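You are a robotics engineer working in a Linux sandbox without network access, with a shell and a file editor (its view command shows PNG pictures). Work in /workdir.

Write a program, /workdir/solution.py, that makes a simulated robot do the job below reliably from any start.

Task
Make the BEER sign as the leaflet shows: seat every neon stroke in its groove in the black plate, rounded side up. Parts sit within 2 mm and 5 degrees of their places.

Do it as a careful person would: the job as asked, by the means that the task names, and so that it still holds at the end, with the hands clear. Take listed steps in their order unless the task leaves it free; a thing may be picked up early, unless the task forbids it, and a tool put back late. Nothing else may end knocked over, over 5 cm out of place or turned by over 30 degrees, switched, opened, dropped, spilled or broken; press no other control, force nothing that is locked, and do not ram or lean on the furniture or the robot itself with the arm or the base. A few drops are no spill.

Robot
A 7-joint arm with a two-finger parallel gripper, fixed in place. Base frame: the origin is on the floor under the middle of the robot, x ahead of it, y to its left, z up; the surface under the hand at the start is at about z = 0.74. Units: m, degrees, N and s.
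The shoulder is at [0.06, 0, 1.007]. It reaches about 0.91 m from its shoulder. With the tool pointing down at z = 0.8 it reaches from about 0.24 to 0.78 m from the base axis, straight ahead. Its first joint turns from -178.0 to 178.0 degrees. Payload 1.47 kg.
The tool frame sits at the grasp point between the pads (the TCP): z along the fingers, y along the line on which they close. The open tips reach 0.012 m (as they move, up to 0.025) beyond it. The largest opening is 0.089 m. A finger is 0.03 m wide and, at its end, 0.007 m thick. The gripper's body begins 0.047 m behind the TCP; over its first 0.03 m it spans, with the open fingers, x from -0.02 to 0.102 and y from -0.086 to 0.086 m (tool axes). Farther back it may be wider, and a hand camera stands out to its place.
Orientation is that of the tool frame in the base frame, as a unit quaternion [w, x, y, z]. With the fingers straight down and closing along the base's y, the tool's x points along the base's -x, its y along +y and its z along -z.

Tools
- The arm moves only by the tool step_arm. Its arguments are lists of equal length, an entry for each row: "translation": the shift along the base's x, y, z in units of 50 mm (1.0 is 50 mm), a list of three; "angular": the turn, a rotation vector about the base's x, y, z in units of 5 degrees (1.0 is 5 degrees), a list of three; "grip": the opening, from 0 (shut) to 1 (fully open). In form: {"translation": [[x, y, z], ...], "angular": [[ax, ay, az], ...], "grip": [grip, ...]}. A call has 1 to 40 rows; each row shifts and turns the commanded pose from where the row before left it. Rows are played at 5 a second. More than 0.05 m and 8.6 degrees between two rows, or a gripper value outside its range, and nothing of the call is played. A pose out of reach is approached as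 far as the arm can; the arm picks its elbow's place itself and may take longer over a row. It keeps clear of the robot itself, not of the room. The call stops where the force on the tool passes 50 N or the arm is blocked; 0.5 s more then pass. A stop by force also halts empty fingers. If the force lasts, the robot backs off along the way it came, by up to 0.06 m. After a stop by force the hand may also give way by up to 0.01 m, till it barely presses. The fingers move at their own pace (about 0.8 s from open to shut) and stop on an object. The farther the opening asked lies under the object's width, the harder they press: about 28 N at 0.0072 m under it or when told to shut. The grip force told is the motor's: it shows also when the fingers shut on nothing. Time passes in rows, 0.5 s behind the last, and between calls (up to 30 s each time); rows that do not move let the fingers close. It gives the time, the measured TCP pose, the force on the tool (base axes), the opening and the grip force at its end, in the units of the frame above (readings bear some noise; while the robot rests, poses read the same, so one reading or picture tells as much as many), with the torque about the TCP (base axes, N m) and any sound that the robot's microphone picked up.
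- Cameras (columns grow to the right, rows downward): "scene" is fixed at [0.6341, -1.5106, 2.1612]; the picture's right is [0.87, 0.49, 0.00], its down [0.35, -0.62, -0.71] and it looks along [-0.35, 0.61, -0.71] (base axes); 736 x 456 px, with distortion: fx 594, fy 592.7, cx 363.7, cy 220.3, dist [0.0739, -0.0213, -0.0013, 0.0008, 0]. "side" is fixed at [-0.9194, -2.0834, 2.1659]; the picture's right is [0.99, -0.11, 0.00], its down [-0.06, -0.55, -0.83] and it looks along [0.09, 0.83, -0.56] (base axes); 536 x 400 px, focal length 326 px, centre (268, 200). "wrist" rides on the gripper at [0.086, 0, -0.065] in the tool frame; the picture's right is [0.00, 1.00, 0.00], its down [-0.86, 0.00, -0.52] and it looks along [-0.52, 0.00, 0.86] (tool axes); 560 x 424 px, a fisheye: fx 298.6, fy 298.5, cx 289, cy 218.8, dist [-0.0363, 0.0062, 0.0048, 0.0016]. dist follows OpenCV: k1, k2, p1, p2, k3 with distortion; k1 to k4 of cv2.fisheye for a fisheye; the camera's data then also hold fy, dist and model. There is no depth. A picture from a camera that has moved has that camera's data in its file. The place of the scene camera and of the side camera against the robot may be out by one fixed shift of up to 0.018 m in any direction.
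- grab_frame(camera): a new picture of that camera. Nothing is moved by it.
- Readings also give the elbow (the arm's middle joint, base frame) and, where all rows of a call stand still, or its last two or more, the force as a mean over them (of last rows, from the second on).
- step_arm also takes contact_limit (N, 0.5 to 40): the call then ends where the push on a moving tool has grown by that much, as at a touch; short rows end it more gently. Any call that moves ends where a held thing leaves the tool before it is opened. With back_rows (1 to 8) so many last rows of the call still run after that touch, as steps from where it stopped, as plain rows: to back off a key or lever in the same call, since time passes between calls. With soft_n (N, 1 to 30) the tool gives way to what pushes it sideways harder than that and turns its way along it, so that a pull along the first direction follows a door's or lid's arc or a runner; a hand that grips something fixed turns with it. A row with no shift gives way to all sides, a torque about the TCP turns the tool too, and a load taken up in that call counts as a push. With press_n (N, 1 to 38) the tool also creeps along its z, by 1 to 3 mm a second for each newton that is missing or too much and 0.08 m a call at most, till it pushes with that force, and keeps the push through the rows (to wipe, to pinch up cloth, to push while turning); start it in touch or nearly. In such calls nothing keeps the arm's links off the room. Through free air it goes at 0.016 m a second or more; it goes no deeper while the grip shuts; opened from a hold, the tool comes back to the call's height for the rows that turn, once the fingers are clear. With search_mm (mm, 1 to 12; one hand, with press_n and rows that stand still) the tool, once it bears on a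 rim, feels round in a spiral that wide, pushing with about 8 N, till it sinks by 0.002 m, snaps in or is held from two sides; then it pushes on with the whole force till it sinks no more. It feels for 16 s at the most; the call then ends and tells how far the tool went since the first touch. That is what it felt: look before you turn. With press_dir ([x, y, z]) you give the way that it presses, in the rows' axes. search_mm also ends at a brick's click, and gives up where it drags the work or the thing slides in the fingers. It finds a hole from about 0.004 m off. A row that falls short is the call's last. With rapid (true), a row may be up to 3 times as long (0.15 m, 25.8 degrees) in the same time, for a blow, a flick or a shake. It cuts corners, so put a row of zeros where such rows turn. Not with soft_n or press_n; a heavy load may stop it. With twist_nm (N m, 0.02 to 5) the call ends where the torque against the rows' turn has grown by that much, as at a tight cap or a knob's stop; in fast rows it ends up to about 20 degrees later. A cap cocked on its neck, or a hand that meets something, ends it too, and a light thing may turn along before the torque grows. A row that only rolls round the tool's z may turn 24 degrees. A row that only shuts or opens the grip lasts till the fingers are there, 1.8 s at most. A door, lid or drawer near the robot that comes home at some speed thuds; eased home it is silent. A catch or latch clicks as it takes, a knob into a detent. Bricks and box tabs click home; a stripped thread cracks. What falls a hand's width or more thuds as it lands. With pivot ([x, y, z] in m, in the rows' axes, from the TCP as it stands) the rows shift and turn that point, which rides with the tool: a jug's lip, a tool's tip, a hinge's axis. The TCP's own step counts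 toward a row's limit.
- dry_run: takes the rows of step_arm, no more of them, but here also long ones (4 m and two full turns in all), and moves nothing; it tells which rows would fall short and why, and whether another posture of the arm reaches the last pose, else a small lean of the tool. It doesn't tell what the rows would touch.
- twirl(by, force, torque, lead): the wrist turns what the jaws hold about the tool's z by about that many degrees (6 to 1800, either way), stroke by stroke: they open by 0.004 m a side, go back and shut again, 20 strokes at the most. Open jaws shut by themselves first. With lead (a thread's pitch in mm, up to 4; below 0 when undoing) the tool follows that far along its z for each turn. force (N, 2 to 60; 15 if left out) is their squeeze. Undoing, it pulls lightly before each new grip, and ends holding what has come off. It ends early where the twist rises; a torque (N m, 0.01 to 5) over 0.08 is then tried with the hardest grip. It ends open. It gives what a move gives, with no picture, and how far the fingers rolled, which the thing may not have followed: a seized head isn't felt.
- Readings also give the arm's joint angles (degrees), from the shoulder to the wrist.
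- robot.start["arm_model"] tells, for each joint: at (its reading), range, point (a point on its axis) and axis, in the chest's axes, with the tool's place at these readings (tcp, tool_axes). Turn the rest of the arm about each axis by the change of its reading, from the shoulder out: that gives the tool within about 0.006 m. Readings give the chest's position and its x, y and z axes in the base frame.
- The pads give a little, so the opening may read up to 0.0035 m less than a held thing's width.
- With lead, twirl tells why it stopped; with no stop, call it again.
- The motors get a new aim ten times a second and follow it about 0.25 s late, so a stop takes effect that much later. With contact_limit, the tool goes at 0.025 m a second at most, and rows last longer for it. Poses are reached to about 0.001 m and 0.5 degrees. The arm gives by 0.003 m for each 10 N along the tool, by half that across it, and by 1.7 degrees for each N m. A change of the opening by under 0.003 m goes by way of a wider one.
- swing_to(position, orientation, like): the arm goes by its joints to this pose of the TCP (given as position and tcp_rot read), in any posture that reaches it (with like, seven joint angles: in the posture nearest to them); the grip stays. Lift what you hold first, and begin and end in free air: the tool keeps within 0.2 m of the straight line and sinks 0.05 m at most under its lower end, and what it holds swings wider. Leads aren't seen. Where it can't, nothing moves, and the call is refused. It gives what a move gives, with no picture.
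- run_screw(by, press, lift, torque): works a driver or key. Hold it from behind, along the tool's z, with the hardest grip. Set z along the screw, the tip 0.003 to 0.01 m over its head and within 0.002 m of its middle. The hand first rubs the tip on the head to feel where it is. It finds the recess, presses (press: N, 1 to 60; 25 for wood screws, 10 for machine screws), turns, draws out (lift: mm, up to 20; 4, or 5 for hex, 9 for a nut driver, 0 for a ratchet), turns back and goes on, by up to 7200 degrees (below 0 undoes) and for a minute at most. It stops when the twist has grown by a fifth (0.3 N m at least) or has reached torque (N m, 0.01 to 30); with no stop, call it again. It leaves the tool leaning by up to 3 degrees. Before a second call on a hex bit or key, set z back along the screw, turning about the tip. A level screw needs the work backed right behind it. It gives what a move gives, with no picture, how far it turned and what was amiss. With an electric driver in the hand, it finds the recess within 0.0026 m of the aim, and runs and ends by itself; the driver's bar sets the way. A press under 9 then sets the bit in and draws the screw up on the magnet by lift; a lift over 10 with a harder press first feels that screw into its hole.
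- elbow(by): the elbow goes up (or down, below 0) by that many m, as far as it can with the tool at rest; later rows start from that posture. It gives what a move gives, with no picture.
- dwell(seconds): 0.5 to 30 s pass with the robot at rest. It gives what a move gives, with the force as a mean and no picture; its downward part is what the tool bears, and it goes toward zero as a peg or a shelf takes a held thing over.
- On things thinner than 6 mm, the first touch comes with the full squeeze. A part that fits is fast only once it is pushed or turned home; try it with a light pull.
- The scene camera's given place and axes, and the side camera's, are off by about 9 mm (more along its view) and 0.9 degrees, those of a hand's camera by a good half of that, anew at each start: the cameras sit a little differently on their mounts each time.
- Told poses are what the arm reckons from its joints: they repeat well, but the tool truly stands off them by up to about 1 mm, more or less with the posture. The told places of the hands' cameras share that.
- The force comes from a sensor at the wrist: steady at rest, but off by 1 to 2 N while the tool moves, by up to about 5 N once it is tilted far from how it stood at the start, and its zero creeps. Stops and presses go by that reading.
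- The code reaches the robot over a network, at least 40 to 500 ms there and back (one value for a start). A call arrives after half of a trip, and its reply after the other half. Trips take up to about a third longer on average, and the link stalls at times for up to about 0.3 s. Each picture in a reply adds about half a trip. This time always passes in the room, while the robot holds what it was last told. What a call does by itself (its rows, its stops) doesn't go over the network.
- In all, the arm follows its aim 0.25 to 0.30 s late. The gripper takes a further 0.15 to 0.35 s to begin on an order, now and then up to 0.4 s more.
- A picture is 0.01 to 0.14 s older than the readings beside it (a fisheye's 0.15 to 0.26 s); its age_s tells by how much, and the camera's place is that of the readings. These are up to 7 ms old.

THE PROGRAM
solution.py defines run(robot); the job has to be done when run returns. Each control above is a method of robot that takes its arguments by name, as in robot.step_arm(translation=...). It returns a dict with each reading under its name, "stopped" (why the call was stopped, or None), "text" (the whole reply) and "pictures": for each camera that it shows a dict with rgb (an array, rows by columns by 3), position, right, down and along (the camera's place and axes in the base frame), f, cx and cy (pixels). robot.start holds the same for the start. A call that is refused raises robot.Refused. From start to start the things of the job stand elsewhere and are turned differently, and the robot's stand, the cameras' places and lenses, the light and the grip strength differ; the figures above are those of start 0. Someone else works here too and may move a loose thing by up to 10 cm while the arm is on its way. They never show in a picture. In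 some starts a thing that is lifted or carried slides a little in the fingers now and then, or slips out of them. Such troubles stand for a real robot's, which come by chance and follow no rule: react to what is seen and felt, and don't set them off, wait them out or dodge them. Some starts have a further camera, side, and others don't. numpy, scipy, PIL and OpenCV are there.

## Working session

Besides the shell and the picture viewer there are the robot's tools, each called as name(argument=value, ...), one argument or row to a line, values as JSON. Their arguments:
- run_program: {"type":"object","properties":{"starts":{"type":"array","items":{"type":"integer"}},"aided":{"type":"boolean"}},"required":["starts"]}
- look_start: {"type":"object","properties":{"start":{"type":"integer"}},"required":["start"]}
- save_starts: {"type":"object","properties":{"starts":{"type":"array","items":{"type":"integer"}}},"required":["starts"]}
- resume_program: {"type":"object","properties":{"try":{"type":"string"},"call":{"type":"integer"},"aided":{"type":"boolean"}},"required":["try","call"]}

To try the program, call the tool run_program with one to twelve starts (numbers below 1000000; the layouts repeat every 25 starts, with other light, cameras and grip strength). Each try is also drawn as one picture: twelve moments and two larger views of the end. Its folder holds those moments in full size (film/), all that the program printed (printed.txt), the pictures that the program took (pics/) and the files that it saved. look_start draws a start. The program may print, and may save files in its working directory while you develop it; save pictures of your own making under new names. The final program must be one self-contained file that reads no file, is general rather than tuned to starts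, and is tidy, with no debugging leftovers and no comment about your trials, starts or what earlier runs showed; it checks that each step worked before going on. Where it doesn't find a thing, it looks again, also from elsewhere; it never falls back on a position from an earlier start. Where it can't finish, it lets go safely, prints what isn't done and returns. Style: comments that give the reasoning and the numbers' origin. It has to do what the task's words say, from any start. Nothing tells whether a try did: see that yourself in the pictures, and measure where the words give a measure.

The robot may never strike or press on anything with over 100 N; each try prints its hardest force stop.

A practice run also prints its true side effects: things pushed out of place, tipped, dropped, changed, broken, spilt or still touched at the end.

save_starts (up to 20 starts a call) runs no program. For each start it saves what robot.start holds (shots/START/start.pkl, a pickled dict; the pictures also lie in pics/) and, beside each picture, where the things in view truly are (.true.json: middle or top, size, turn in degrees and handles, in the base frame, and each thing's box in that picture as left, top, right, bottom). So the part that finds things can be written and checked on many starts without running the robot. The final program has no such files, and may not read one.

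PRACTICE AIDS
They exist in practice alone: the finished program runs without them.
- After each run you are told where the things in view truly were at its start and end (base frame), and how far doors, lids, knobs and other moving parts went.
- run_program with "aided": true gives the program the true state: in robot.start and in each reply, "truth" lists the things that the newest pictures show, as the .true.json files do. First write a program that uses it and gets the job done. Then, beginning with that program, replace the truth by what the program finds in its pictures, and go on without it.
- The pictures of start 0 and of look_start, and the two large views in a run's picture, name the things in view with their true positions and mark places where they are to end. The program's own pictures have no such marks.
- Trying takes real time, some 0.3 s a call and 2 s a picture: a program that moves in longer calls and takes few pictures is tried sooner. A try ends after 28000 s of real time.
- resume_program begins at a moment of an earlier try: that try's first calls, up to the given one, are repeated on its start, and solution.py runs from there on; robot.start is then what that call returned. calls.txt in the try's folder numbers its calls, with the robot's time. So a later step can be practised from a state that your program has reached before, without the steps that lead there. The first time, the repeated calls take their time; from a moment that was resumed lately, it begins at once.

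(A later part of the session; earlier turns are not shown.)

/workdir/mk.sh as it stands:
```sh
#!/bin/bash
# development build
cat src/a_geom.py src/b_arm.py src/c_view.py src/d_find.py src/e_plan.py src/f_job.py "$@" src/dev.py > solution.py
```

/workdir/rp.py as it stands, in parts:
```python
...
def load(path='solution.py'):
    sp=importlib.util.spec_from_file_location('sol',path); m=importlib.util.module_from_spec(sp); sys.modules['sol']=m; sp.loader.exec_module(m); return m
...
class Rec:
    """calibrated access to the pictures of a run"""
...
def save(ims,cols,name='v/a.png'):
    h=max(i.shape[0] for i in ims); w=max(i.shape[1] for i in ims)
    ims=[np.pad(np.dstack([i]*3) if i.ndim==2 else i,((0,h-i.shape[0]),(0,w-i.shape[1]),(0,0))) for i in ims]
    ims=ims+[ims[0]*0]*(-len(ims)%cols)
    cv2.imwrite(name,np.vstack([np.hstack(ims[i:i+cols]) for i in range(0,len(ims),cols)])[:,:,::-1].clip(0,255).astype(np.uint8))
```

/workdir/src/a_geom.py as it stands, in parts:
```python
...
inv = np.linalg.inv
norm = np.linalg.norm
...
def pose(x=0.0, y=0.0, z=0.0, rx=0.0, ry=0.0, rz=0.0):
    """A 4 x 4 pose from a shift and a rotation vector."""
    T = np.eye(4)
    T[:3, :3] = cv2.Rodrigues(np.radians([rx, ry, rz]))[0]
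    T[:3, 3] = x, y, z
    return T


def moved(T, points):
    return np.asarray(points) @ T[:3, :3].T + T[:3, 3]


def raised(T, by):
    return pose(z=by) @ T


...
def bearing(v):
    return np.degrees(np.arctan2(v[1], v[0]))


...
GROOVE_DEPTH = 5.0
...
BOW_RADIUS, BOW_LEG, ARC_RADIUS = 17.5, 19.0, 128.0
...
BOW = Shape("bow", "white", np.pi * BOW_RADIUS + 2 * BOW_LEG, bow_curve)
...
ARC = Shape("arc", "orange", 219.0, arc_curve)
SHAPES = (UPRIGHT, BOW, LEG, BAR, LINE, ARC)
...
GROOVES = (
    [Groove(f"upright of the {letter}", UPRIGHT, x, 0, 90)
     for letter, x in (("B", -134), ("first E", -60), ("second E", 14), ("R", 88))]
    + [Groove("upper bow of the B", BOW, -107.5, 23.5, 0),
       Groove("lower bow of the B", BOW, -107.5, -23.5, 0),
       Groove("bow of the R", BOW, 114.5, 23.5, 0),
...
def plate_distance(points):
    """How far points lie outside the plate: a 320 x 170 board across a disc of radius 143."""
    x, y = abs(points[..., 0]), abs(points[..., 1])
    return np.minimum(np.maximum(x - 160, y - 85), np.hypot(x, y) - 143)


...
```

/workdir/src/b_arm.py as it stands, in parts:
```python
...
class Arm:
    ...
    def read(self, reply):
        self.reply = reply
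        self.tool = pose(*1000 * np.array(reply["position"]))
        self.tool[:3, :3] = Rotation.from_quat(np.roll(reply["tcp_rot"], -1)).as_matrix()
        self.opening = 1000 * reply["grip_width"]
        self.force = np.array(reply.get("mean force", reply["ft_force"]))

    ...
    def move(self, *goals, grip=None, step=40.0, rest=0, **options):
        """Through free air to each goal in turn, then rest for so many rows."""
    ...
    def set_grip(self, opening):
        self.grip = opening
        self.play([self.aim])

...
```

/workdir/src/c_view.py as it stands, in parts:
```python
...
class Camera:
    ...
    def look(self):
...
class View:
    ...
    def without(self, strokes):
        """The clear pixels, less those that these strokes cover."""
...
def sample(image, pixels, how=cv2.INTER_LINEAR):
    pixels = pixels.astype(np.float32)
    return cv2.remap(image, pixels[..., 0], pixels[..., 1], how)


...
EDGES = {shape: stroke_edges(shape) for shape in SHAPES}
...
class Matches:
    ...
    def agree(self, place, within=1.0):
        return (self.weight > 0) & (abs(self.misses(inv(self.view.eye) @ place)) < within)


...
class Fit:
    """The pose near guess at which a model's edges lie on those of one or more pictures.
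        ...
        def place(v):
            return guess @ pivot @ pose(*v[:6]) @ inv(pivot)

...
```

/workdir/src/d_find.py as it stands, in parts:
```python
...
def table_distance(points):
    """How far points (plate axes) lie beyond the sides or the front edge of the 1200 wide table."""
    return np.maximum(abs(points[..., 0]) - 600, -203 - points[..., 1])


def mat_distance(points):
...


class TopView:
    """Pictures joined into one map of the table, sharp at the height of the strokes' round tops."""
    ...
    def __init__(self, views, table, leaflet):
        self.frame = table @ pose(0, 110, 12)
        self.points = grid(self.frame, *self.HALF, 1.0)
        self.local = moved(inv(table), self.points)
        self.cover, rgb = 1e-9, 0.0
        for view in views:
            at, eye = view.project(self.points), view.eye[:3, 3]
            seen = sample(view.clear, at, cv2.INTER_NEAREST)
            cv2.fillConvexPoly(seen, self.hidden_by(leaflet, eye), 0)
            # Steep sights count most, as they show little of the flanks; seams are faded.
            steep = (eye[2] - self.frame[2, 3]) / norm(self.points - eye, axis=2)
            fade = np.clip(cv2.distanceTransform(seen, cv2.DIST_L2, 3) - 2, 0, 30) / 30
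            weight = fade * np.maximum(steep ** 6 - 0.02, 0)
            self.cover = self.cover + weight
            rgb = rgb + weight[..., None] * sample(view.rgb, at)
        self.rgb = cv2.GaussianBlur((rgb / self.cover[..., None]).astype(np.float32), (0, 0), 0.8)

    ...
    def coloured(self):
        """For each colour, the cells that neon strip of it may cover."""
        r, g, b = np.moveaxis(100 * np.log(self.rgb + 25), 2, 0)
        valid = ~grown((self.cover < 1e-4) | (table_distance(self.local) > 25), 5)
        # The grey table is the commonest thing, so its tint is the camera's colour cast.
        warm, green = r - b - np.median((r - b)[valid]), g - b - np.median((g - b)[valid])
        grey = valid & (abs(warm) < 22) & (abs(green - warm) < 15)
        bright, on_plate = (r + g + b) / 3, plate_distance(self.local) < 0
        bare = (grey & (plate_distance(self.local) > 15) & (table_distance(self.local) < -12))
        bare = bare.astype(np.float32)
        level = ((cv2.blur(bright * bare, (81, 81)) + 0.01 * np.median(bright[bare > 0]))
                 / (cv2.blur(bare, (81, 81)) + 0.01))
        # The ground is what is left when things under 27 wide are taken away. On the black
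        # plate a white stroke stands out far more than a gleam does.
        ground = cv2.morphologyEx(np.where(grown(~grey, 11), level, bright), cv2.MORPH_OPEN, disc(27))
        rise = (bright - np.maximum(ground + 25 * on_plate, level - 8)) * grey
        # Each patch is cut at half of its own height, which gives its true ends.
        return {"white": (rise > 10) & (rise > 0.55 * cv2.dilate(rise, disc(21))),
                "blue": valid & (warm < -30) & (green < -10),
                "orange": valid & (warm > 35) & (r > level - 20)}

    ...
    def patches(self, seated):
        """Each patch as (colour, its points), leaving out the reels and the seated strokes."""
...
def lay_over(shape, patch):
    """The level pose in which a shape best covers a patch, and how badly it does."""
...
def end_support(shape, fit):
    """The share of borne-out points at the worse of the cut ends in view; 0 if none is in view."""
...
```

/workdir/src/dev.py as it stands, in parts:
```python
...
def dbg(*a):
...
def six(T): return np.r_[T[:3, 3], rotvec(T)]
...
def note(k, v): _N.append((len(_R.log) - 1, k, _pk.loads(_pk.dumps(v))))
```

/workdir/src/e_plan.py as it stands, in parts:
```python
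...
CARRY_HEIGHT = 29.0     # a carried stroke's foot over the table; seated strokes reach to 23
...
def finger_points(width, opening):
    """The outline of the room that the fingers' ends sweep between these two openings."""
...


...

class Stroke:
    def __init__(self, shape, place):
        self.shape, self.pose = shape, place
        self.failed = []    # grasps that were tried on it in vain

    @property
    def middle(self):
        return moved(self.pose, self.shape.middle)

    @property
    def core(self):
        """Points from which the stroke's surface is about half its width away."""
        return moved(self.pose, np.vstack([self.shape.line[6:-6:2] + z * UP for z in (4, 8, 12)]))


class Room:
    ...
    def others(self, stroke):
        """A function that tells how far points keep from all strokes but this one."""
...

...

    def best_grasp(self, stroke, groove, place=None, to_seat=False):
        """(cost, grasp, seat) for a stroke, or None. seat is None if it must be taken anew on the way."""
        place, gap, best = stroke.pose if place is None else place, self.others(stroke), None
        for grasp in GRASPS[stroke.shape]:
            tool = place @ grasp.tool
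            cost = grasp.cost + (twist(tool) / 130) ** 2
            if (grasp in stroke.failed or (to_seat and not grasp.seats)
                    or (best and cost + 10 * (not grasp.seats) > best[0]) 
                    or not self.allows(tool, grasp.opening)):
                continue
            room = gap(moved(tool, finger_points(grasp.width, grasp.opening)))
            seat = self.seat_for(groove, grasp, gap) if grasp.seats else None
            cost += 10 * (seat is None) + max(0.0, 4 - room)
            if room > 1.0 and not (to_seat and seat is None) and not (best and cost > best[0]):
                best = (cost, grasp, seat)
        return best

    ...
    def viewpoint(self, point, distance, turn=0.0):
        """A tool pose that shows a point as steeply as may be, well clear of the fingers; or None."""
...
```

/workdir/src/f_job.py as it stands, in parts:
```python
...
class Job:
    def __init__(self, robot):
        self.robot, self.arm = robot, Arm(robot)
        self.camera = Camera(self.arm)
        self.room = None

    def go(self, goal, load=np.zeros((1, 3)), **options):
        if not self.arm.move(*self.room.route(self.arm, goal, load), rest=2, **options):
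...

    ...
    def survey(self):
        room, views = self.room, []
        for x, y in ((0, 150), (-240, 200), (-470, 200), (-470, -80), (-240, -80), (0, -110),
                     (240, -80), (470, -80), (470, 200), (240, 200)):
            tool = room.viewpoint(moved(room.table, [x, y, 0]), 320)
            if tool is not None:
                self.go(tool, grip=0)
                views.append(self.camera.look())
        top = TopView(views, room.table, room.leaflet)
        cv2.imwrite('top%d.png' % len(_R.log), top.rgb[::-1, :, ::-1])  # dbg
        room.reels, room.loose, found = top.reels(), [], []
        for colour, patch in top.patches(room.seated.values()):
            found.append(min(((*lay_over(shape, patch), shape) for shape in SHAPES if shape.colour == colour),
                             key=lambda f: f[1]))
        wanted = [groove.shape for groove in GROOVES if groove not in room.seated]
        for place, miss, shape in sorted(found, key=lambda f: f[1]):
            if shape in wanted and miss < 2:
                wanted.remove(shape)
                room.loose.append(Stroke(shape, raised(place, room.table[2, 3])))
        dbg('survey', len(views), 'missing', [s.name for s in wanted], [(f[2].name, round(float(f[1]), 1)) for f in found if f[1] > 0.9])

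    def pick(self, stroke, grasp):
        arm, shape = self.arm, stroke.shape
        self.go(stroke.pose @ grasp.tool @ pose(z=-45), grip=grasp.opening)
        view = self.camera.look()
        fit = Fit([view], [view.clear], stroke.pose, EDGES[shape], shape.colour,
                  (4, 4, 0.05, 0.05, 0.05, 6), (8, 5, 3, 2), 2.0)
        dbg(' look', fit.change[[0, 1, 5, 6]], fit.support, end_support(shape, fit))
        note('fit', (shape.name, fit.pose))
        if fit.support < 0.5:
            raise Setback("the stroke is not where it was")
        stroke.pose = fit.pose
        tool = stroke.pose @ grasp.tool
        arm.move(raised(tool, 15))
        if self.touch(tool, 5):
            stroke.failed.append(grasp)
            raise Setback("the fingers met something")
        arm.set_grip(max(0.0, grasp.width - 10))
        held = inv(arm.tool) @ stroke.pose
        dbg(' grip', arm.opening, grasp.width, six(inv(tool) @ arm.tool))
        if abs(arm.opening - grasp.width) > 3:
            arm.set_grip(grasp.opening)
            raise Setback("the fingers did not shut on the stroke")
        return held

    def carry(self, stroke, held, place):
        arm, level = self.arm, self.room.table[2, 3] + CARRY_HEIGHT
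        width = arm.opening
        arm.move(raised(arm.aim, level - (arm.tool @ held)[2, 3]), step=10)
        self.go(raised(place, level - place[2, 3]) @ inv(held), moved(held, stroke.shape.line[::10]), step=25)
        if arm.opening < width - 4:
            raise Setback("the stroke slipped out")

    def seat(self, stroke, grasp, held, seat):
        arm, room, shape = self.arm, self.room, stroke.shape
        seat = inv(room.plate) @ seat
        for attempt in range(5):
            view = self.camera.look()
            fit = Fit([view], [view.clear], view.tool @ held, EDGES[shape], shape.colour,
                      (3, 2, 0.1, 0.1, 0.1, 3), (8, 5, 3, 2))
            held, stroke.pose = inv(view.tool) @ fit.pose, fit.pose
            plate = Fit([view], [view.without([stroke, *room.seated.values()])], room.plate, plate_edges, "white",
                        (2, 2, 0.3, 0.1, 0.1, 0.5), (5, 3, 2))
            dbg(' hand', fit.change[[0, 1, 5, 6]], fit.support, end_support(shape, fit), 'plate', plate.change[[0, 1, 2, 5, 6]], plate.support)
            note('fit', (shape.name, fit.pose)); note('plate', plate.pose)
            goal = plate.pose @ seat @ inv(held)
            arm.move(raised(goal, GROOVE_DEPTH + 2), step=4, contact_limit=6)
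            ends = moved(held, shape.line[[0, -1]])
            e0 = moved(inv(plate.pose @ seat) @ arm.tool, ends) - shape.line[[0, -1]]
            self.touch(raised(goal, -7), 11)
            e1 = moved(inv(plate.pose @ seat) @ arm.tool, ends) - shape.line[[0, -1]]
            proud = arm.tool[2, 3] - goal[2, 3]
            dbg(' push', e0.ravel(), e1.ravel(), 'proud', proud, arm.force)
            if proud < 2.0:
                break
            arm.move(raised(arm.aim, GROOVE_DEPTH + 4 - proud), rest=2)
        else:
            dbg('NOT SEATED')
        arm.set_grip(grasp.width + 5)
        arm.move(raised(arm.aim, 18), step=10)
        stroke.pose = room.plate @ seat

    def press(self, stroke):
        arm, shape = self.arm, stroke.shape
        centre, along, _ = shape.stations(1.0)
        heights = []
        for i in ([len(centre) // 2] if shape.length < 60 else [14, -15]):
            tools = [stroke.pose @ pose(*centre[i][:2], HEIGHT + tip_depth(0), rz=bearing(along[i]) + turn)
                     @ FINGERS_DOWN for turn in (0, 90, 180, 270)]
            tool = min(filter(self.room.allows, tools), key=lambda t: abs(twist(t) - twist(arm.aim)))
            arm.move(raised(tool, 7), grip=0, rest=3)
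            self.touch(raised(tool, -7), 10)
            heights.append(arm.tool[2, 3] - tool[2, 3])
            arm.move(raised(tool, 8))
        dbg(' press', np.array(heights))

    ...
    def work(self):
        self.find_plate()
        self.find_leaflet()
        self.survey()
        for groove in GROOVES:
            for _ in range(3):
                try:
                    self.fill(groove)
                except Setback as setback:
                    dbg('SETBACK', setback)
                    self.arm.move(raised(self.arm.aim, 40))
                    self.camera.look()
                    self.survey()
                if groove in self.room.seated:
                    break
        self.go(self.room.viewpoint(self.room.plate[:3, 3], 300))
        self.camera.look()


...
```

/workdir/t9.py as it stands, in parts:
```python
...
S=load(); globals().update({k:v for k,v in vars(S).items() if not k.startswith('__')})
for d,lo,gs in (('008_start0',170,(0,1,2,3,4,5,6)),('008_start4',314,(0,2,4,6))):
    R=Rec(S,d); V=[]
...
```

```bash
cd /workdir && python3 - <<'EOF'
s=open('src/f_job.py').read()
a=s.index("    def seat(self"); b=s.index("    def press(self")
s=s[:a]+'''    def find_in_hand(self, view, shape, guess, slides):
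        """Where the held stroke is. The pads fix its side and its way, but it may slide and roll in them."""
        pivot = inv(guess) @ view.tool @ pose(z=21)
        spread = (2, 0.7, 0.05, 3, 0.2, 0.3) if shape.straight else (2, 1, 0.05, 0.2, 0.2, 2)
        fits = [Fit([view], [view.clear], guess @ slid(shape, pivot, slide), EDGES[shape], shape.colour,
                    spread, (4, 3, 2), pivot=pivot) for slide in slides]
        return max(fits, key=lambda fit: fit.agree.sum() - 0.5 * (~fit.agree).sum())

    def steer(self, goal, ends):
        """Come down to goal until the stroke's ends lie true: the joints' friction leaves up to 1 each time."""
        for attempt in range(6):
            self.arm.move(raised(goal, 2), goal, step=3)
            miss = (moved(self.arm.tool, ends) - moved(goal, ends))[:, :2]
            if norm(miss, axis=1).max() < 0.3 + 0.06 * attempt + norm(ends, axis=1).max() / 600:
                break
        return attempt

    def seat(self, stroke, grasp, held, seat):
        arm, room, shape = self.arm, self.room, stroke.shape
        view = self.camera.look()
        fit = self.find_in_hand(view, shape, view.tool @ held, range(-12, 13, 2))
        dbg(' hand', six(inv(view.tool @ held) @ fit.pose), fit.support, end_support(shape, fit))
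        note('fit', (shape.name, fit.pose)); note('nominal', view.tool @ held)
        held = inv(view.tool) @ level(fit.pose, view.tool[:3, 3])
        beside = room.beside(stroke, grasp, seat)
        for attempt in range(4):
            rest = beside @ inv(held)
            arm.move(raised(rest, arm.aim[2, 3] - rest[2, 3]))
            arm.move(raised(rest, -3.5), step=4, contact_limit=16)
            sag = arm.tool[2, 3] - rest[2, 3]
            f0 = arm.force
            arm.move(raised(arm.tool, -0.5), rest=1)
            view = self.camera.look()
            stroke.pose = view.tool @ held
            plate = Fit([view], [view.without([stroke, *room.seated.values()])], room.plate, plate_edges, "white",
                        (2, 2, 0.3, 0.1, 0.1, 0.5), (5, 3, 2))
            guess = level(inv(plate.pose) @ stroke.pose, moved(inv(plate.pose), view.tool[:3, 3]))
            guess = plate.pose @ raised(guess, -guess[2, 3])
            fit = self.find_in_hand(view, shape, guess, range(-6, 7, 2))
            dbg(' rest', sag, f0, six(inv(stroke.pose) @ fit.pose), fit.support, end_support(shape, fit), 'plate', plate.change[[0, 1, 2, 5]], plate.support)
            note('fit', (shape.name, fit.pose)); note('plate', plate.pose)
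            held = inv(view.tool) @ level(fit.pose, view.tool[:3, 3])
            if shape.straight:
                self.pad_offsets.append(moved(inv(view.tool) @ fit.pose, [inv(held)[0, 3], 0, 9])[1])
            aim = plate.pose @ inv(room.plate) @ seat
            goal, ends = aim @ inv(held), moved(held, shape.line[[0, -1]])
            arm.move(raised(arm.aim, 3.5))
            n = self.steer(raised(goal, GROOVE_DEPTH + 1.5), ends)
            def err(): return (moved(inv(aim) @ arm.tool, ends) - shape.line[[0, -1]]).ravel()[[0, 1, 4]].round(1), round(float(arm.tool[2, 3] - goal[2, 3]), 1), arm.force.round()  # dbg
            e0 = err()[:2]  # dbg
            arm.move(raised(goal, 1), step=2)
            dbg(' push', n, *e0, '|', *err())
            if arm.tool[2, 3] - goal[2, 3] > 2.0 or shape.length > 200:
                turn = np.degrees(2.0 / norm(ends, axis=1).max())
                shifts = [pose(x=2), pose(x=-2), pose(y=1.5), pose(y=-1.5), pose(rz=turn), pose(rz=-turn), pose()]
                top = arm.tool[2, 3] - goal[2, 3] - 1.5
                arm.move(*[raised(goal @ shift, top - k / 3) for k, shift in enumerate(shifts)], step=1.5)
                dbg(' wiggle', *err())
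            arm.move(raised(goal, -2.5), step=2, contact_limit=18)
            proud = arm.tool[2, 3] - goal[2, 3]
            dbg(' home', *err())
            if proud < 1.2:
                break
            arm.move(raised(goal, GROOVE_DEPTH + 6))
        else:
            dbg('NOT SEATED')
        arm.move(raised(arm.tool, -0.5))
        arm.set_grip(grasp.width + 5)
        arm.move(raised(arm.aim, 18), step=10)
        stroke.pose = seat

'''+s[b:]
s=s.replace("        self.room = None\n","        self.room = None\n        self.pad_offsets = [0.0]    # how far beside the told TCP the fingers were seen to meet\n")
s=s.replace("        tool = stroke.pose @ grasp.tool\n        arm.move(raised(tool, 15))","        tool = stroke.pose @ grasp.tool @ pose(y=-np.median(self.pad_offsets))\n        arm.move(raised(tool, 15))")
s=s.replace("        held = inv(arm.tool) @ stroke.pose\n","        # The pads centre the stroke sideways; along them it stays where it stood.\n        short = (inv(tool) @ arm.tool)[:3, 3]\n        held = inv(tool @ pose(short[0], 0, short[2])) @ stroke.pose\n")
s=s.replace("        arm, level = self.arm, self.room.table[2, 3] + CARRY_HEIGHT","        arm, height = self.arm, self.room.table[2, 3] + CARRY_HEIGHT").replace("level - (arm.tool","height - (arm.tool").replace("level - place[2, 3]","height - place[2, 3]")
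s=s.replace("top.rgb[::-1, :, ::-1])","top.rgb[::-1, :, ::-1].clip(0, 255).astype(np.uint8))")
s=s.replace("        self.go(self.room.viewpoint(self.room.plate[:3, 3], 300))","        dbg('pads', np.array(self.pad_offsets))\n        self.go(self.room.viewpoint(self.room.plate[:3, 3], 300))")
open('src/f_job.py','w').write(s)

s=open('src/e_plan.py').read()
s=s.replace('''    def best_grasp(self''','''    def beside(self, stroke, grasp, seat):
        """A pose on the plate's flat top right by the groove, on the side with more room."""
        shifts = [(6, 7), (6, -7)] if stroke.shape is BOW else [(0, 9), (0, -9)]
        gap, fingers = self.others(stroke), moved(grasp.tool, finger_points(grasp.width, grasp.width + 5))
        return max((seat @ pose(x, y, GROOVE_DEPTH) for x, y in shifts),
                   key=lambda p: min(gap(moved(p, fingers)), 10) + 3 * min(gap(Stroke(stroke.shape, p).core), 8))

    def best_grasp(self''')
s=s.replace('''class Stroke:''','''def slid(shape, pivot, by):
    """The change of pose of a stroke that slides so far between the pads, whose frame on it is pivot."""
    if shape is ARC:
        return pose(y=-ARC_RADIUS, rz=np.degrees(by / ARC_RADIUS)) @ pose(y=ARC_RADIUS)
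    return pivot @ pose(x=by) @ inv(pivot)


def level(place, near):
    """A stroke's pose without its tilt, taken out about the point of its foot's plane under near."""
    foot = moved(inv(place), near) * [1, 1, 0]
    return pose(*moved(place, foot), rz=bearing(place[:3, 0])) @ pose(*-foot)


class Stroke:''')
open('src/e_plan.py','w').write(s)

s=open('src/d_find.py').read()
s=s.replace('''        self.local = moved(inv(table), self.points)
''','''        self.local = moved(inv(table), self.points)
        # On the plate a stroke's top is some 8 higher, whether it is seated, stands or lies.
        self.points[..., 2] += np.clip(8 - plate_distance(self.local) / 2, 0, 8)
        self.bare = (mat_distance(self.local) > 10) & (table_distance(self.local) < -12)
''')
s=s.replace('''            rgb = rgb + weight[..., None] * sample(view.rgb, at)
''','''            # The camera's exposure changes from picture to picture; the table's grey does not.
            colours = sample(view.rgb, at)
            gain = 150 / np.median(np.r_[colours[self.bare & (weight > 0), 1], 150])
            rgb = rgb + gain * weight[..., None] * colours
''')
s=s.replace('''        bare = (grey & (plate_distance(self.local) > 15) & (table_distance(self.local) < -12))
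        bare = bare.astype(np.float32)
''','''        bare = (grey & self.bare).astype(np.float32)
''')
s=s.replace("np.maximum(ground + 25 * on_plate, level - 8)","np.maximum(ground, level - 8 * ~on_plate)")
open('src/d_find.py','w').write(s)
EOF
./mk.sh
cat > t4.py <<'EOF'
from rp import *
S=load(); globals().update({k:v for k,v in vars(S).items() if not k.startswith('__')}); out=[]
for d,last,gs in (('008_start4',91,(0,)),('008_start4',166,(0,1,2)),('008_start0',44,()),('008_start4',44,())):
    R=Rec(S,d); table=raised(R.plate,-12)
    V=[R.view(i) for i in R.ids if i<=last][-10:]
    tv=TopView(V,table,[n[2] for n in R.notes if n[1]=='leaflet'][0]); im=tv.rgb.copy(); res={}
    for col,pts in tv.patches([Stroke(GROOVES[g].shape,R.plate@GROOVES[g].seat) for g in gs]):
        ms=sorted((lay_over(s,pts)[1],s.name) for s in SHAPES if s.colour==col)
        res.setdefault(ms[0][1],[]).append(round(float(ms[0][0]),1))
        q=(moved(inv(tv.frame),pts)[:,:2]+tv.HALF).round().astype(int); im[q[:,1],q[:,0]]=(0,255,0) if ms[0][0]<1.5 else (255,0,0)
    print(d,{k:sorted(v) for k,v in sorted(res.items())})
    out.append(cv2.resize(im[::-1],None,fx=.6,fy=.6,interpolation=cv2.INTER_AREA))
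save(out,2)
EOF
python3 t4.py
```

```text
008_start4 {'arc': [0.5, 0.7, 31.6], 'bar': [0.4, 0.4, 0.5, 0.6, 0.6, 0.7], 'bow': [0.4, 0.4, 0.4], 'leg': [0.4], 'line': [0.5, 0.6], 'upright': [0.4, 0.4, 1.5]}
008_start4 {'arc': [0.5, 0.6, 31.3], 'bar': [0.4, 0.5, 0.6, 0.6, 0.6, 0.7], 'bow': [0.4, 0.4, 0.5], 'leg': [0.4], 'line': [0.5, 0.6], 'upright': [1.1]}
008_start0 {'arc': [0.7, 0.7, 14.8], 'bar': [0.3, 0.4, 0.4, 0.4, 0.4, 0.5], 'bow': [0.4, 0.4, 0.4], 'leg': [0.4], 'line': [0.5, 0.8], 'upright': [0.4, 0.4, 0.4, 0.4]}
008_start4 {'arc': [0.5, 0.6, 30.1], 'bar': [0.4, 0.4, 0.5, 0.6, 0.6, 0.6], 'bow': [0.4, 0.4, 0.4], 'leg': [0.4], 'line': [0.5, 0.6], 'upright': [0.4, 0.4, 0.4, 0.4]}
```

View /workdir/v/a.png

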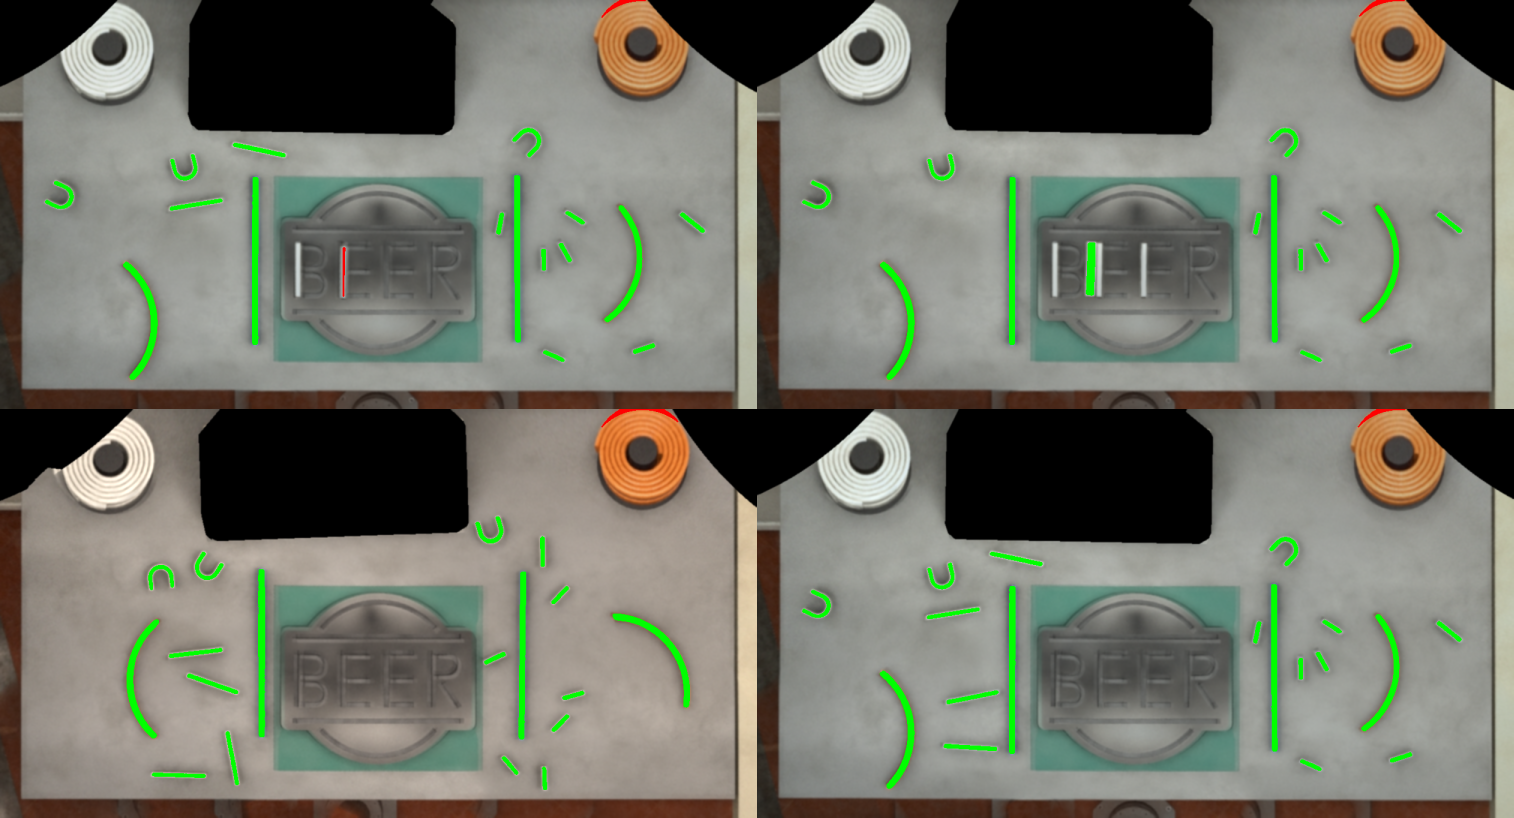

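run_program(
  starts=[0,4,6,7],
  aided=true,
)

```text
start 0: the program ran to its end; ended at 976 s after 614 calls; force stops 0; side effects: none; picture: runs/009_start0/film.png
truly, at the start (base frame, m): white neon upright middle [0.329, 0.124, 0.748], turned -169.0 degrees; white neon upright middle [0.504, 0.185, 0.748], turned -83.0 degrees; white neon upright middle [0.3, 0.212, 0.748], turned 88.0 degrees; white neon upright middle [0.452, 0.156, 0.748], turned -110.0 degrees; white neon bow middle [0.645, 0.167, 0.748], turned 147.0 degrees; white neon bow middle [0.631, 0.244, 0.748], turned 7.0 degrees; white neon bow middle [0.707, -0.307, 0.748], turned -164.0 degrees; short white neon bar middle [0.433, -0.445, 0.748], turned 106.0 degrees; short white neon bar middle [0.601, -0.422, 0.748], turned -44.0 degrees; short white neon bar middle [0.387, -0.423, 0.748], turned 136.0 degrees; short white neon bar middle [0.495, -0.314, 0.748], turned -65.0 degrees; short white neon bar middle [0.317, -0.339, 0.748], turned 41.0 degrees; short white neon bar middle [0.296, -0.396, 0.748], turned 2.0 degrees; white neon leg middle [0.673, -0.393, 0.748], turned -179.0 degrees; long blue neon line middle [0.503, 0.075, 0.748], turned 0.0 degrees; long blue neon line middle [0.5, -0.36, 0.748], turned 0.0 degrees
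truly, at the end (base frame, m): white neon upright middle [0.461, 0.016, 0.755], turned -180.0 degrees; white neon upright middle [0.463, -0.206, 0.755], turned -180.0 degrees; white neon upright middle [0.462, -0.058, 0.755], turned 0.0 degrees; white neon upright middle [0.462, -0.132, 0.755], turned -180.0 degrees; white neon bow middle [0.486, -0.233, 0.755], turned -90.0 degrees; white neon bow middle [0.485, -0.012, 0.755], turned -91.0 degrees; white neon bow middle [0.438, -0.012, 0.755], turned -89.0 degrees; short white neon bar middle [0.421, -0.084, 0.755], turned 90.0 degrees; short white neon bar middle [0.503, -0.084, 0.757], turned -89.0 degrees; short white neon bar middle [0.462, -0.084, 0.755], turned 90.0 degrees; short white neon bar middle [0.504, -0.158, 0.755], turned -90.0 degrees; short white neon bar middle [0.421, -0.158, 0.755], turned 90.0 degrees; short white neon bar middle [0.462, -0.158, 0.755], turned -90.0 degrees; white neon leg middle [0.439, -0.236, 0.757], turned -146.0 degrees; long blue neon line middle [0.531, -0.117, 0.755], turned -90.0 degrees; long blue neon line middle [0.393, -0.118, 0.755], turned -90.0 degrees

start 4: the program ran to its end; ended at 1145 s after 647 calls; force stops 0; side effects: none; picture: runs/009_start4/film.png
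truly, at the start (base frame, m): white neon upright middle [0.446, 0.255, 0.748], turned -93.0 degrees; white neon upright middle [0.529, 0.251, 0.748], turned -79.0 degrees; white neon upright middle [0.76, 0.179, 0.748], turned -102.0 degrees; white neon upright middle [0.669, 0.285, 0.748], turned 99.0 degrees; white neon bow middle [0.681, 0.509, 0.748], turned -115.0 degrees; white neon bow middle [0.729, 0.303, 0.748], turned -166.0 degrees; white neon bow middle [0.778, -0.271, 0.748], turned -44.0 degrees; short white neon bar middle [0.591, -0.331, 0.748], turned 29.0 degrees; short white neon bar middle [0.432, -0.463, 0.748], turned -71.0 degrees; short white neon bar middle [0.419, -0.313, 0.748], turned -114.0 degrees; short white neon bar middle [0.639, -0.223, 0.748], turned 169.0 degrees; short white neon bar middle [0.579, -0.296, 0.748], turned -179.0 degrees; short white neon bar middle [0.65, -0.347, 0.748], turned -123.0 degrees; white neon leg middle [0.642, -0.542, 0.748], turned 52.0 degrees; long blue neon line middle [0.575, 0.185, 0.748], turned 0.0 degrees; long blue neon line middle [0.58, -0.252, 0.748], turned 1.0 degrees
truly, at the end (base frame, m): white neon upright middle [0.561, 0.115, 0.755], turned -180.0 degrees; white neon upright middle [0.562, 0.041, 0.755], turned -180.0 degrees; white neon upright middle [0.562, -0.107, 0.755], turned -180.0 degrees; white neon upright middle [0.561, -0.034, 0.755], turned 0.0 degrees; white neon bow middle [0.585, -0.135, 0.755], turned -91.0 degrees; white neon bow middle [0.584, 0.087, 0.755], turned -90.0 degrees; white neon bow middle [0.537, 0.086, 0.755], turned -89.0 degrees; short white neon bar middle [0.602, -0.061, 0.755], turned -90.0 degrees; short white neon bar middle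 [0.561, 0.014, 0.755], turned 91.0 degrees; short white neon bar middle [0.561, -0.061, 0.755], turned -90.0 degrees; short white neon bar middle [0.602, 0.015, 0.755], turned -90.0 degrees; short white neon bar middle [0.52, 0.014, 0.755], turned -89.0 degrees; short white neon bar middle [0.52, -0.061, 0.755], turned 90.0 degrees; white neon leg middle [0.537, -0.138, 0.755], turned -146.0 degrees; long blue neon line middle [0.63, -0.02, 0.755], turned -90.0 degrees; long blue neon line middle [0.492, -0.02, 0.755], turned -90.0 degrees

start 6: the program crashed; ended at 1323 s after 819 calls; force stops 0; side effects: none; picture: runs/009_start6/film.png
truly, at the start (base frame, m): white neon upright middle [0.199, 0.698, 0.748], turned 149.0 degrees; white neon upright middle [0.23, 0.601, 0.748], turned -49.0 degrees; white neon upright middle [0.056, 0.669, 0.748], turned 36.0 degrees; white neon upright middle [0.335, 0.601, 0.748], turned 42.0 degrees; white neon bow middle [0.132, 0.619, 0.748], turned 46.0 degrees; white neon bow middle [0.331, 0.697, 0.748], turned -86.0 degrees; white neon bow middle [0.84, 0.228, 0.748], turned 49.0 degrees; short white neon bar middle [0.66, 0.095, 0.748], turned -129.0 degrees; short white neon bar middle [0.689, -0.126, 0.748], turned -2.0 degrees; short white neon bar middle [0.489, 0.094, 0.748], turned 173.0 degrees; short white neon bar middle [0.56, 0.0, 0.748], turned -41.0 degrees; short white neon bar middle [0.798, 0.308, 0.748], turned -23.0 degrees; short white neon bar middle [0.546, 0.068, 0.748], turned 113.0 degrees; white neon leg middle [0.757, 0.218, 0.748], turned 13.0 degrees; long blue neon line middle [0.539, 0.496, 0.748], turned -49.0 degrees; long blue neon line middle [0.629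, 0.244, 0.748], turned 50.0 degrees
truly, at the end (base frame, m): white neon upright middle [0.514, 0.29, 0.755], turned 46.0 degrees; white neon upright middle [0.461, 0.342, 0.755], turned -134.0 degrees; white neon upright middle [0.408, 0.394, 0.755], turned 46.0 degrees; white neon upright middle [0.354, 0.444, 0.755], turned 46.0 degrees; white neon bow middle [0.391, 0.442, 0.755], turned -44.0 degrees; white neon bow middle [0.358, 0.408, 0.755], turned -44.0 degrees; white neon bow middle [0.611, 0.297, 0.756], turned -48.0 degrees; short white neon bar middle [0.508, 0.352, 0.755], turned 136.0 degrees; short white neon bar middle [0.455, 0.404, 0.755], turned 136.0 degrees; short white neon bar middle [0.426, 0.375, 0.755], turned -44.0 degrees; short white neon bar middle [0.398, 0.345, 0.755], turned 136.0 degrees; short white neon bar middle [0.68, 0.279, 0.752], turned 9.0 degrees; short white neon bar middle [0.479, 0.323, 0.757], turned 135.0 degrees; white neon leg middle [0.518, 0.251, 0.755], turned 80.0 degrees; long blue neon line middle [0.498, 0.401, 0.755], turned 136.0 degrees; long blue neon line middle [0.631, 0.245, 0.748], turned 50.0 degrees



















































































































































































































































































































































































































































































































































































































































































































































































































































































































































































































































































































































































































































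



























































































































































































































































Traceback (most recent call last):
  File "solution.py", line 1211, in work
    self.fill(groove)
    ~~~~~~~~~^^^^^^^^
  File "solution.py", line 1185, in fill
    raise Setback("no stroke for it can be taken")
<run_path>.Setback: no stroke for it can be taken

During handling of the above exception, another exception occurred:

Traceback (most recent call last):
  File "solution.py", line 1251, in run
    try: _run(r)
         ~~~~^^^
  File "solution.py", line 1225, in run
    Job(robot).work()
    ~~~~~~~~~~~~~~~^^
  File "solution.py", line 1216, in work
    self.survey()
    ~~~~~~~~~~~^^
  File "solution.py", line 1046, in survey
    self.go(tool, grip=0)
    ~~~~~~~^^^^^^^^^^^^^^
  File "solution.py", line 995, in go
    raise Setback("the arm did not get there")
<run_path>.Setback: the arm did not get there

start 7: the program ran to its end; ended at 984 s after 640 calls; force stops 0; side effects: none; picture: runs/009_start7/film.png
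truly, at the start (base frame, m): white neon upright middle [0.174, 0.63, 0.748], turned -161.0 degrees; white neon upright middle [0.296, 0.673, 0.748], turned -139.0 degrees; white neon upright middle [0.221, 0.577, 0.748], turned 8.0 degrees; white neon upright middle [0.102, 0.535, 0.748], turned -36.0 degrees; white neon bow middle [0.392, 0.754, 0.748], turned 43.0 degrees; white neon bow middle [0.254, 0.783, 0.748], turned 78.0 degrees; white neon bow middle [0.734, 0.326, 0.748], turned 94.0 degrees; short white neon bar middle [0.578, 0.208, 0.748], turned 108.0 degrees; short white neon bar middle [0.554, 0.126, 0.748], turned 175.0 degrees; short white neon bar middle [0.795, 0.117, 0.748], turned 143.0 degrees; short white neon bar middle [0.743, 0.237, 0.748], turned -20.0 degrees; short white neon bar middle [0.639, 0.199, 0.748], turned 80.0 degrees; short white neon bar middle [0.682, 0.248, 0.748], turned -56.0 degrees; white neon leg middle [0.594, 0.007, 0.748], turned -20.0 degrees; long blue neon line middle [0.275, 0.53, 0.748], turned 41.0 degrees; long blue neon line middle [0.566, 0.247, 0.748], turned 45.0 degrees
truly, at the end (base frame, m): white neon upright middle [0.417, 0.371, 0.755], turned -134.0 degrees; white neon upright middle [0.31, 0.474, 0.755], turned -134.0 degrees; white neon upright middle [0.469, 0.318, 0.755], turned 46.0 degrees; white neon upright middle [0.364, 0.422, 0.755], turned -134.0 degrees; white neon bow middle [0.506, 0.316, 0.755], turned -44.0 degrees; white neon bow middle [0.314, 0.437, 0.755], turned -44.0 degrees; white neon bow middle [0.346, 0.471, 0.755], turned -44.0 degrees; short white neon bar middle [0.436, 0.351, 0.755], turned -44.0 degrees; short white neon bar middle [0.411, 0.433, 0.755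], turned -44.0 degrees; short white neon bar middle [0.407, 0.322, 0.755], turned 136.0 degrees; short white neon bar middle [0.382, 0.404, 0.755], turned 136.0 degrees; short white neon bar middle [0.353, 0.374, 0.755], turned 135.0 degrees; short white neon bar middle [0.464, 0.381, 0.755], turned -44.0 degrees; white neon leg middle [0.474, 0.28, 0.755], turned 80.0 degrees; long blue neon line middle [0.357, 0.332, 0.757], turned 136.0 degrees; long blue neon line middle [0.454, 0.43, 0.755], turned 136.0 degrees
```

```bash
cd /workdir && cat > lg <<'EOF'
#!/bin/bash
# lg run from to
grep -v '^$' runs/$1/printed.txt | sed 's/  */ /g; s/\[ /[/g; s/ \]/]/g; s/\. / /g; s/\.\]/]/g; s/-0 /0 /g' | awk -F'[][]' -v a=${2:-0} -v b=${3:-99999} '$2+0>=a && $2+0<=b'
EOF
chmod +x lg; ./lg 009_start0 44 420 | grep -vE ' grip| look' | cut -c1-150
```

```text
[44] survey 10 missing [] [('arc', 36.6), ('arc', 40.6)]
[44] upright of the B cost 0.01 at [-243 -132] lean [0 -0] twist 14
[52] hand [0.83 -1.27 0 0.85 0.01 -0.15] 0.87 1.0
[56] rest 0.08 [-1.8 -0.5 7.3] [0.04 -0.19 0.08 0.32 0.01 -0.11] 0.79 0.62 plate [-0.11 -0.03 0.3 0.03] 0.78
[61] push 2 [-0.1 0.2 -0.2] 6.2 | [0.1 -0.1 -0.5] 0.5 [0 0 0]
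[62] home [0.2 0 -0] -0.2 [-2 0 6]
[71] press [-0.31 -0.27]
[71] upright of the first E cost 0.13 at [-333 -161] lean [0 -0] twist -47
[79] hand [-1.15 0.66 -0.01 -0.61 -0.02 -0.16] 0.82 0.92
[83] rest 0.04 [-1.5 -0.2 6.6] [0.17 0.22 0.04 -0.17 -0.14 -0.02] 0.79 0.62 plate [-0.12 -0.15 0.29 0.05] 0.84
[89] push 3 [0 0.5 0.3] 7.0 | [0 0.4 0.2] 1.2 [0 0 0]
[90] home [0.4 0.5 0.3] -0.4 [-1 0 5]
[99] press [-0.4 -0.44]
[99] upright of the second E cost 0.14 at [-276 -8] lean [0 -0] twist -49
[107] hand [-1.05 -0.04 -0.01 -0.5 0.02 -0.14] 0.84 0.92
[111] rest -0.2 [-2.6 0.9 7.5] [-0.16 0.08 0.02 -0.08 0.1 0.01] 0.88 0.85 plate [0.05 -0.09 0.12 0] 0.89
[116] push 2 [0 -0.3 -0.2] 6.7 | [0.4 -0.2 -0.1] 0.5 [0 0 0]
[117] home [0.4 -0.3 -0.3] -0.2 [0 1 4]
[126] press [-0.34 -0.28]
[126] upright of the R cost 0.32 at [-305 43] lean [0 -0] twist -74
[134] hand [-0.49 -0.08 0 -0.07 -0.04 -0.16] 0.86 0.92
[138] rest 0.06 [-2.7 1.2 8.5] [-0.02 -0.02 -0.05 0.04 -0.06 -0.01] 0.87 0.62 plate [0.18 0.04 0.1 -0.06] 0.83
[142] push 1 [-0.1 0.2 -0.3] 5.7 | [-0.3 -0.4 0] 0.6 [0 0 -0]
[143] home [0.2 -0.5 -0.1] -0.1 [-1 1 5]
[152] press [-0.37 -0.31]
[152] upper bow of the B cost 0.01 at [-363 172] lean [0 -0] twist 13
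[160] hand [0.09 -0.11 0 -0.01 0 -0.43] 0.9 0.82
[164] rest 0.13 [-5.7 1.5 10.8] [-0.12 -0.1 -0.09 -0.12 0.05 0.2] 0.92 1.0 plate [-0.03 0.03 -0.1 -0.03] 0.96
[168] push 1 [-0.2 0.2 0.2] 5.3 | [0 0.2 0.2] 4.8 [-4 0 10]
[169] wiggle [-0.1 1.9 1.9] 4.9 [-1 0 12]
[170] home [-0.1 2.1 2.1] 4.7 [-5 1 23]
[175] rest -1.36 [-8.8 5 15.1] [0.39 -0.13 1.79 0.19 0.03 -0.37] 0.8 0.14 plate [1.53 2.13 0.4 0.9] 0.31
[183] push 5 [0.3 -0.1 -0.1] 6.5 | [0.3 0.2 0.2] 6.0 [-2 -4 12]
[184] wiggle [1.1 1.2 1.2] 5.2 [-2 -3 15]
[185] home [1 1.4 1.4] 4.8 [-6 -3 27]
[190] rest -0.27 [-14.4 4.8 23.7] [0.66 -0.09 3.64 0.31 0.22 -0.4] 0.73 0.27 plate [1.35 2.7 0.01 -0.57] 0.94
[198] push 5 [0.3 -0.5 -0.5] 5.9 | [0.3 -0.2 -0.2] 4.9 [-6 -5 10]
[199] wiggle [0.4 -0.3 -0.3] 4.8 [-10 -6 15]
[200] home [0.4 -0.2 -0.2] 4.8 [-15 -4 27]
[205] rest -0.11 [-6 4.2 12.2] [-1.15 -0.02 -2.06 0.04 -0.41 0.5] 0.8 0.43 plate [-1.13 -1.05 -1.74 -1] 0.24
[211] push 3 [0 -0.4 -0.4] 6.1 | [0.2 -0.4 -0.4] 4.9 [-2 -2 13]
[212] wiggle [0.5 -0.2 -0.2] 4.9 [-4 -3 18]
[213] home [0.4 -0.1 -0.1] 4.9 [-8 -4 29]
[214] NOT SEATED
[223] press [-0.51 -0.13]
[223] lower bow of the B cost 2.04 at [187 246] lean [0 0] twist 133
[231] hand [2.57 0.14 -0.01 -0.04 -0.03 0.76] 0.78 0.0
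[235] rest 0.28 [-4.5 0.5 10.7] [-0.16 0.05 -0.18 -0.04 0.22 -0.1] 0.85 1.0 plate [-2 1.14 -0.23 0.29] 0.95
[238] push 0 [0 -0.1 -0.1] 5.7 | [-0.2 0.3 0.3] 5.2 [-4 0 10]
[239] wiggle [-0.3 1.7 1.7] 5.0 [-5 1 14]
[240] home [-0.4 2 2] 4.9 [-7 1 26]
[245] rest -0.18 [-2.6 2.9 14.4] [-0.2 -0.03 0.18 0.01 0.02 0.13] 0.88 1.0 plate [-1.87 1.2 -0.18 0.28] 0.96
[249] push 1 [-0.1 -0.3 -0.3] 4.8 | [0.8 0.1 0.1] 0.1 [1 -3 2]
[250] home [0.8 0.1 0.1] 0.1 [-3 -2 11]
[259] press [-0.38 -0.5]
[259] bow of the R cost 0.99 at [-287 183] lean [0 -0] twist -129
[267] hand [0.36 -0.29 0 -0.07 0.01 0.27] 0.93 1.0
[271] rest -0.16 [-3 1.3 7.1] [0 -0.09 0 -0.23 0.04 -0.11] 0.98 1.0 plate [-1.91 1.82 0.14 0.26] 0.97
[274] push 0 [0.2 -0.3 -0.3] 6.2 | [0 0.2 0.2] 4.6 [-4 2 9]
[275] wiggle [1.3 0.2 0.2] -0.3 [0 -2 2]
[276] home [1.1 0.4 0.4] -0.4 [-2 -1 8]
[285] press [-0.5 -0.42]
[285] leg of the R cost 1.07 at [273 213] lean [0 -0] twist -35
[293] hand [0.62 0.3 0.01 -0.13 0.02 -0.1] 0.8 0.0
[297] rest 0.08 [-1.7 1.3 7.3] [0.14 0.02 -0.06 -0.05 0.08 -0.12] 0.93 0.83 plate [-1.87 1.59 0.18 0.32] 0.87
[300] push 0 [-0.1 0.3 0.2] 6.1 | [-0.3 0.8 0.8] 4.2 [-2 0 8]
[301] wiggle [-0.5 0.3 0.6] 3.9 [-4 2 12]
[302] home [-0.7 0.3 0.3] 3.7 [-7 5 21]
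[307] rest -0.31 [-3.8 0.5 11] [0.53 0.07 0.28 -0.38 0.5 -0] 0.97 0.83 plate [-1.75 1.5 -0.04 0.3] 0.87
[311] push 1 [-0.2 -0.2 -0.3] 5.8 | [-0.5 -0.2 0.1] 3.6 [-2 1 6]
[312] wiggle [-0.6 -0.4 -0.1] 2.3 [-3 3 10]
[313] home [-0.5 -0.2 -0.1] 1.2 [-5 4 15]
[319] press [3.11]
[319] top bar of the first E cost 0.0 at [302 141] lean [0 0] twist 6
[327] hand [-0.92 0.43 -0.04 1.67 -0.03 -0.03] 0.78 0.84
[331] rest -0.19 [-2.1 0.7 5.1] [-0.05 0 0.11 1.12 -0.56 -0.02] 0.74 0.83 plate [-2.1 1.5 0.1 0.36] 0.95
[336] push 2 [0 -0.1 -0.2] 6.3 | [0 -0.2 -0.3] 4.8 [-3 0 9]
[337] wiggle [-0.1 -1.7 -1.4] 4.8 [-2 0 10]
[338] home [-0.2 -1.8 -1.8] 4.5 [-7 1 22]
[343] rest -0.31 [0.1 -0.2 1] [0.01 -0.05 -0.02 0.38 -0.02 0.01] 0.81 0.67 plate [-1.85 1.32 0 0.3] 0.95
[346] push 0 [-0.1 -0.1 -0.1] 6.3 | [-0.1 -0.1 -0] 4.8 [-3 0 9]
[347] wiggle [-0.2 -1 -1.1] 4.7 [-2 0 10]
[348] home [-0.3 -1.4 -1.6] 4.4 [-6 0 20]
[353] rest -0.32 [-6.5 1.4 13.4] [0.08 0.1 0.19 1.02 -0.41 -0.04] 0.79 0.5 plate [-1.93 1.43 0.05 0.32] 0.94
[359] push 3 [0 -0.5 -0.5] 6.2 | [-0.1 -0.6 -0.6] 4.8 [-3 0 9]
[360] wiggle [-0.2 -1.4 -1.2] 4.8 [-2 -1 10]
[361] home [-0.3 -1.8 -1.6] 4.6 [-7 1 22]
[366] rest -0.37 [-8 1.8 16.5] [-0.07 -0.03 0.14 0.55 -0.32 -0.05] 0.68 0.5 plate [-1.93 1.9 0 0.31] 0.95
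[370] push 1 [0.1 0.1 0.1] 5.2 | [0 -0.4 -0.2] 4.9 [-4 0 11]
[371] wiggle [-0.3 -1.5 -1.5] 4.7 [-2 0 12]
[372] home [-0.3 -1.7 -1.9] 4.5 [-7 1 24]
[373] NOT SEATED
[379] press [4.24]
[379] middle bar of the first E cost 0.0 at [304 -72] lean [0 0] twist -8
[387] hand [-1.08 0.14 0 0.17 -0.01 -0.06] 0.65 0.72
[391] rest 0.01 [-3.3 0.4 8.6] [0.31 -0.02 -0.08 0.07 -0.01 0.02] 0.74 0.0 plate [-1.77 1.88 0.07 0.27] 0.89
[394] push 0 [0.2 0 -0.1] 5.5 | [0.1 -0.7 -0.7] 4.7 [-3 0 9]
[395] wiggle [-1 -0.1 -0.2] 0.1 [0 -3 2]
[396] home [-1 -0.2 -0.2] -0.1 [-4 -3 10]
[402] press [-0.44]
[402] bottom bar of the first E cost 0.03 at [325 -26] lean [0 0] twist 24
[410] hand [-0.86 0.26 -0.02 1.24 0.01 -0.03] 0.87 0.84
[414] rest -0.14 [-3.2 -0.2 10.7] [-0.1 0.03 0.05 0.47 0.22 -0.02] 1.0 1.0 plate [-1.8 1.74 0.05 0.18] 0.93
[417] push 0 [0.2 0.3 0.2] 5.5 | [-0.8 0 0.2] 1.2 [0 -2 1]
[418] home [-0.7 -0.4 -0.4] -0.2 [-2 -3 7]
```

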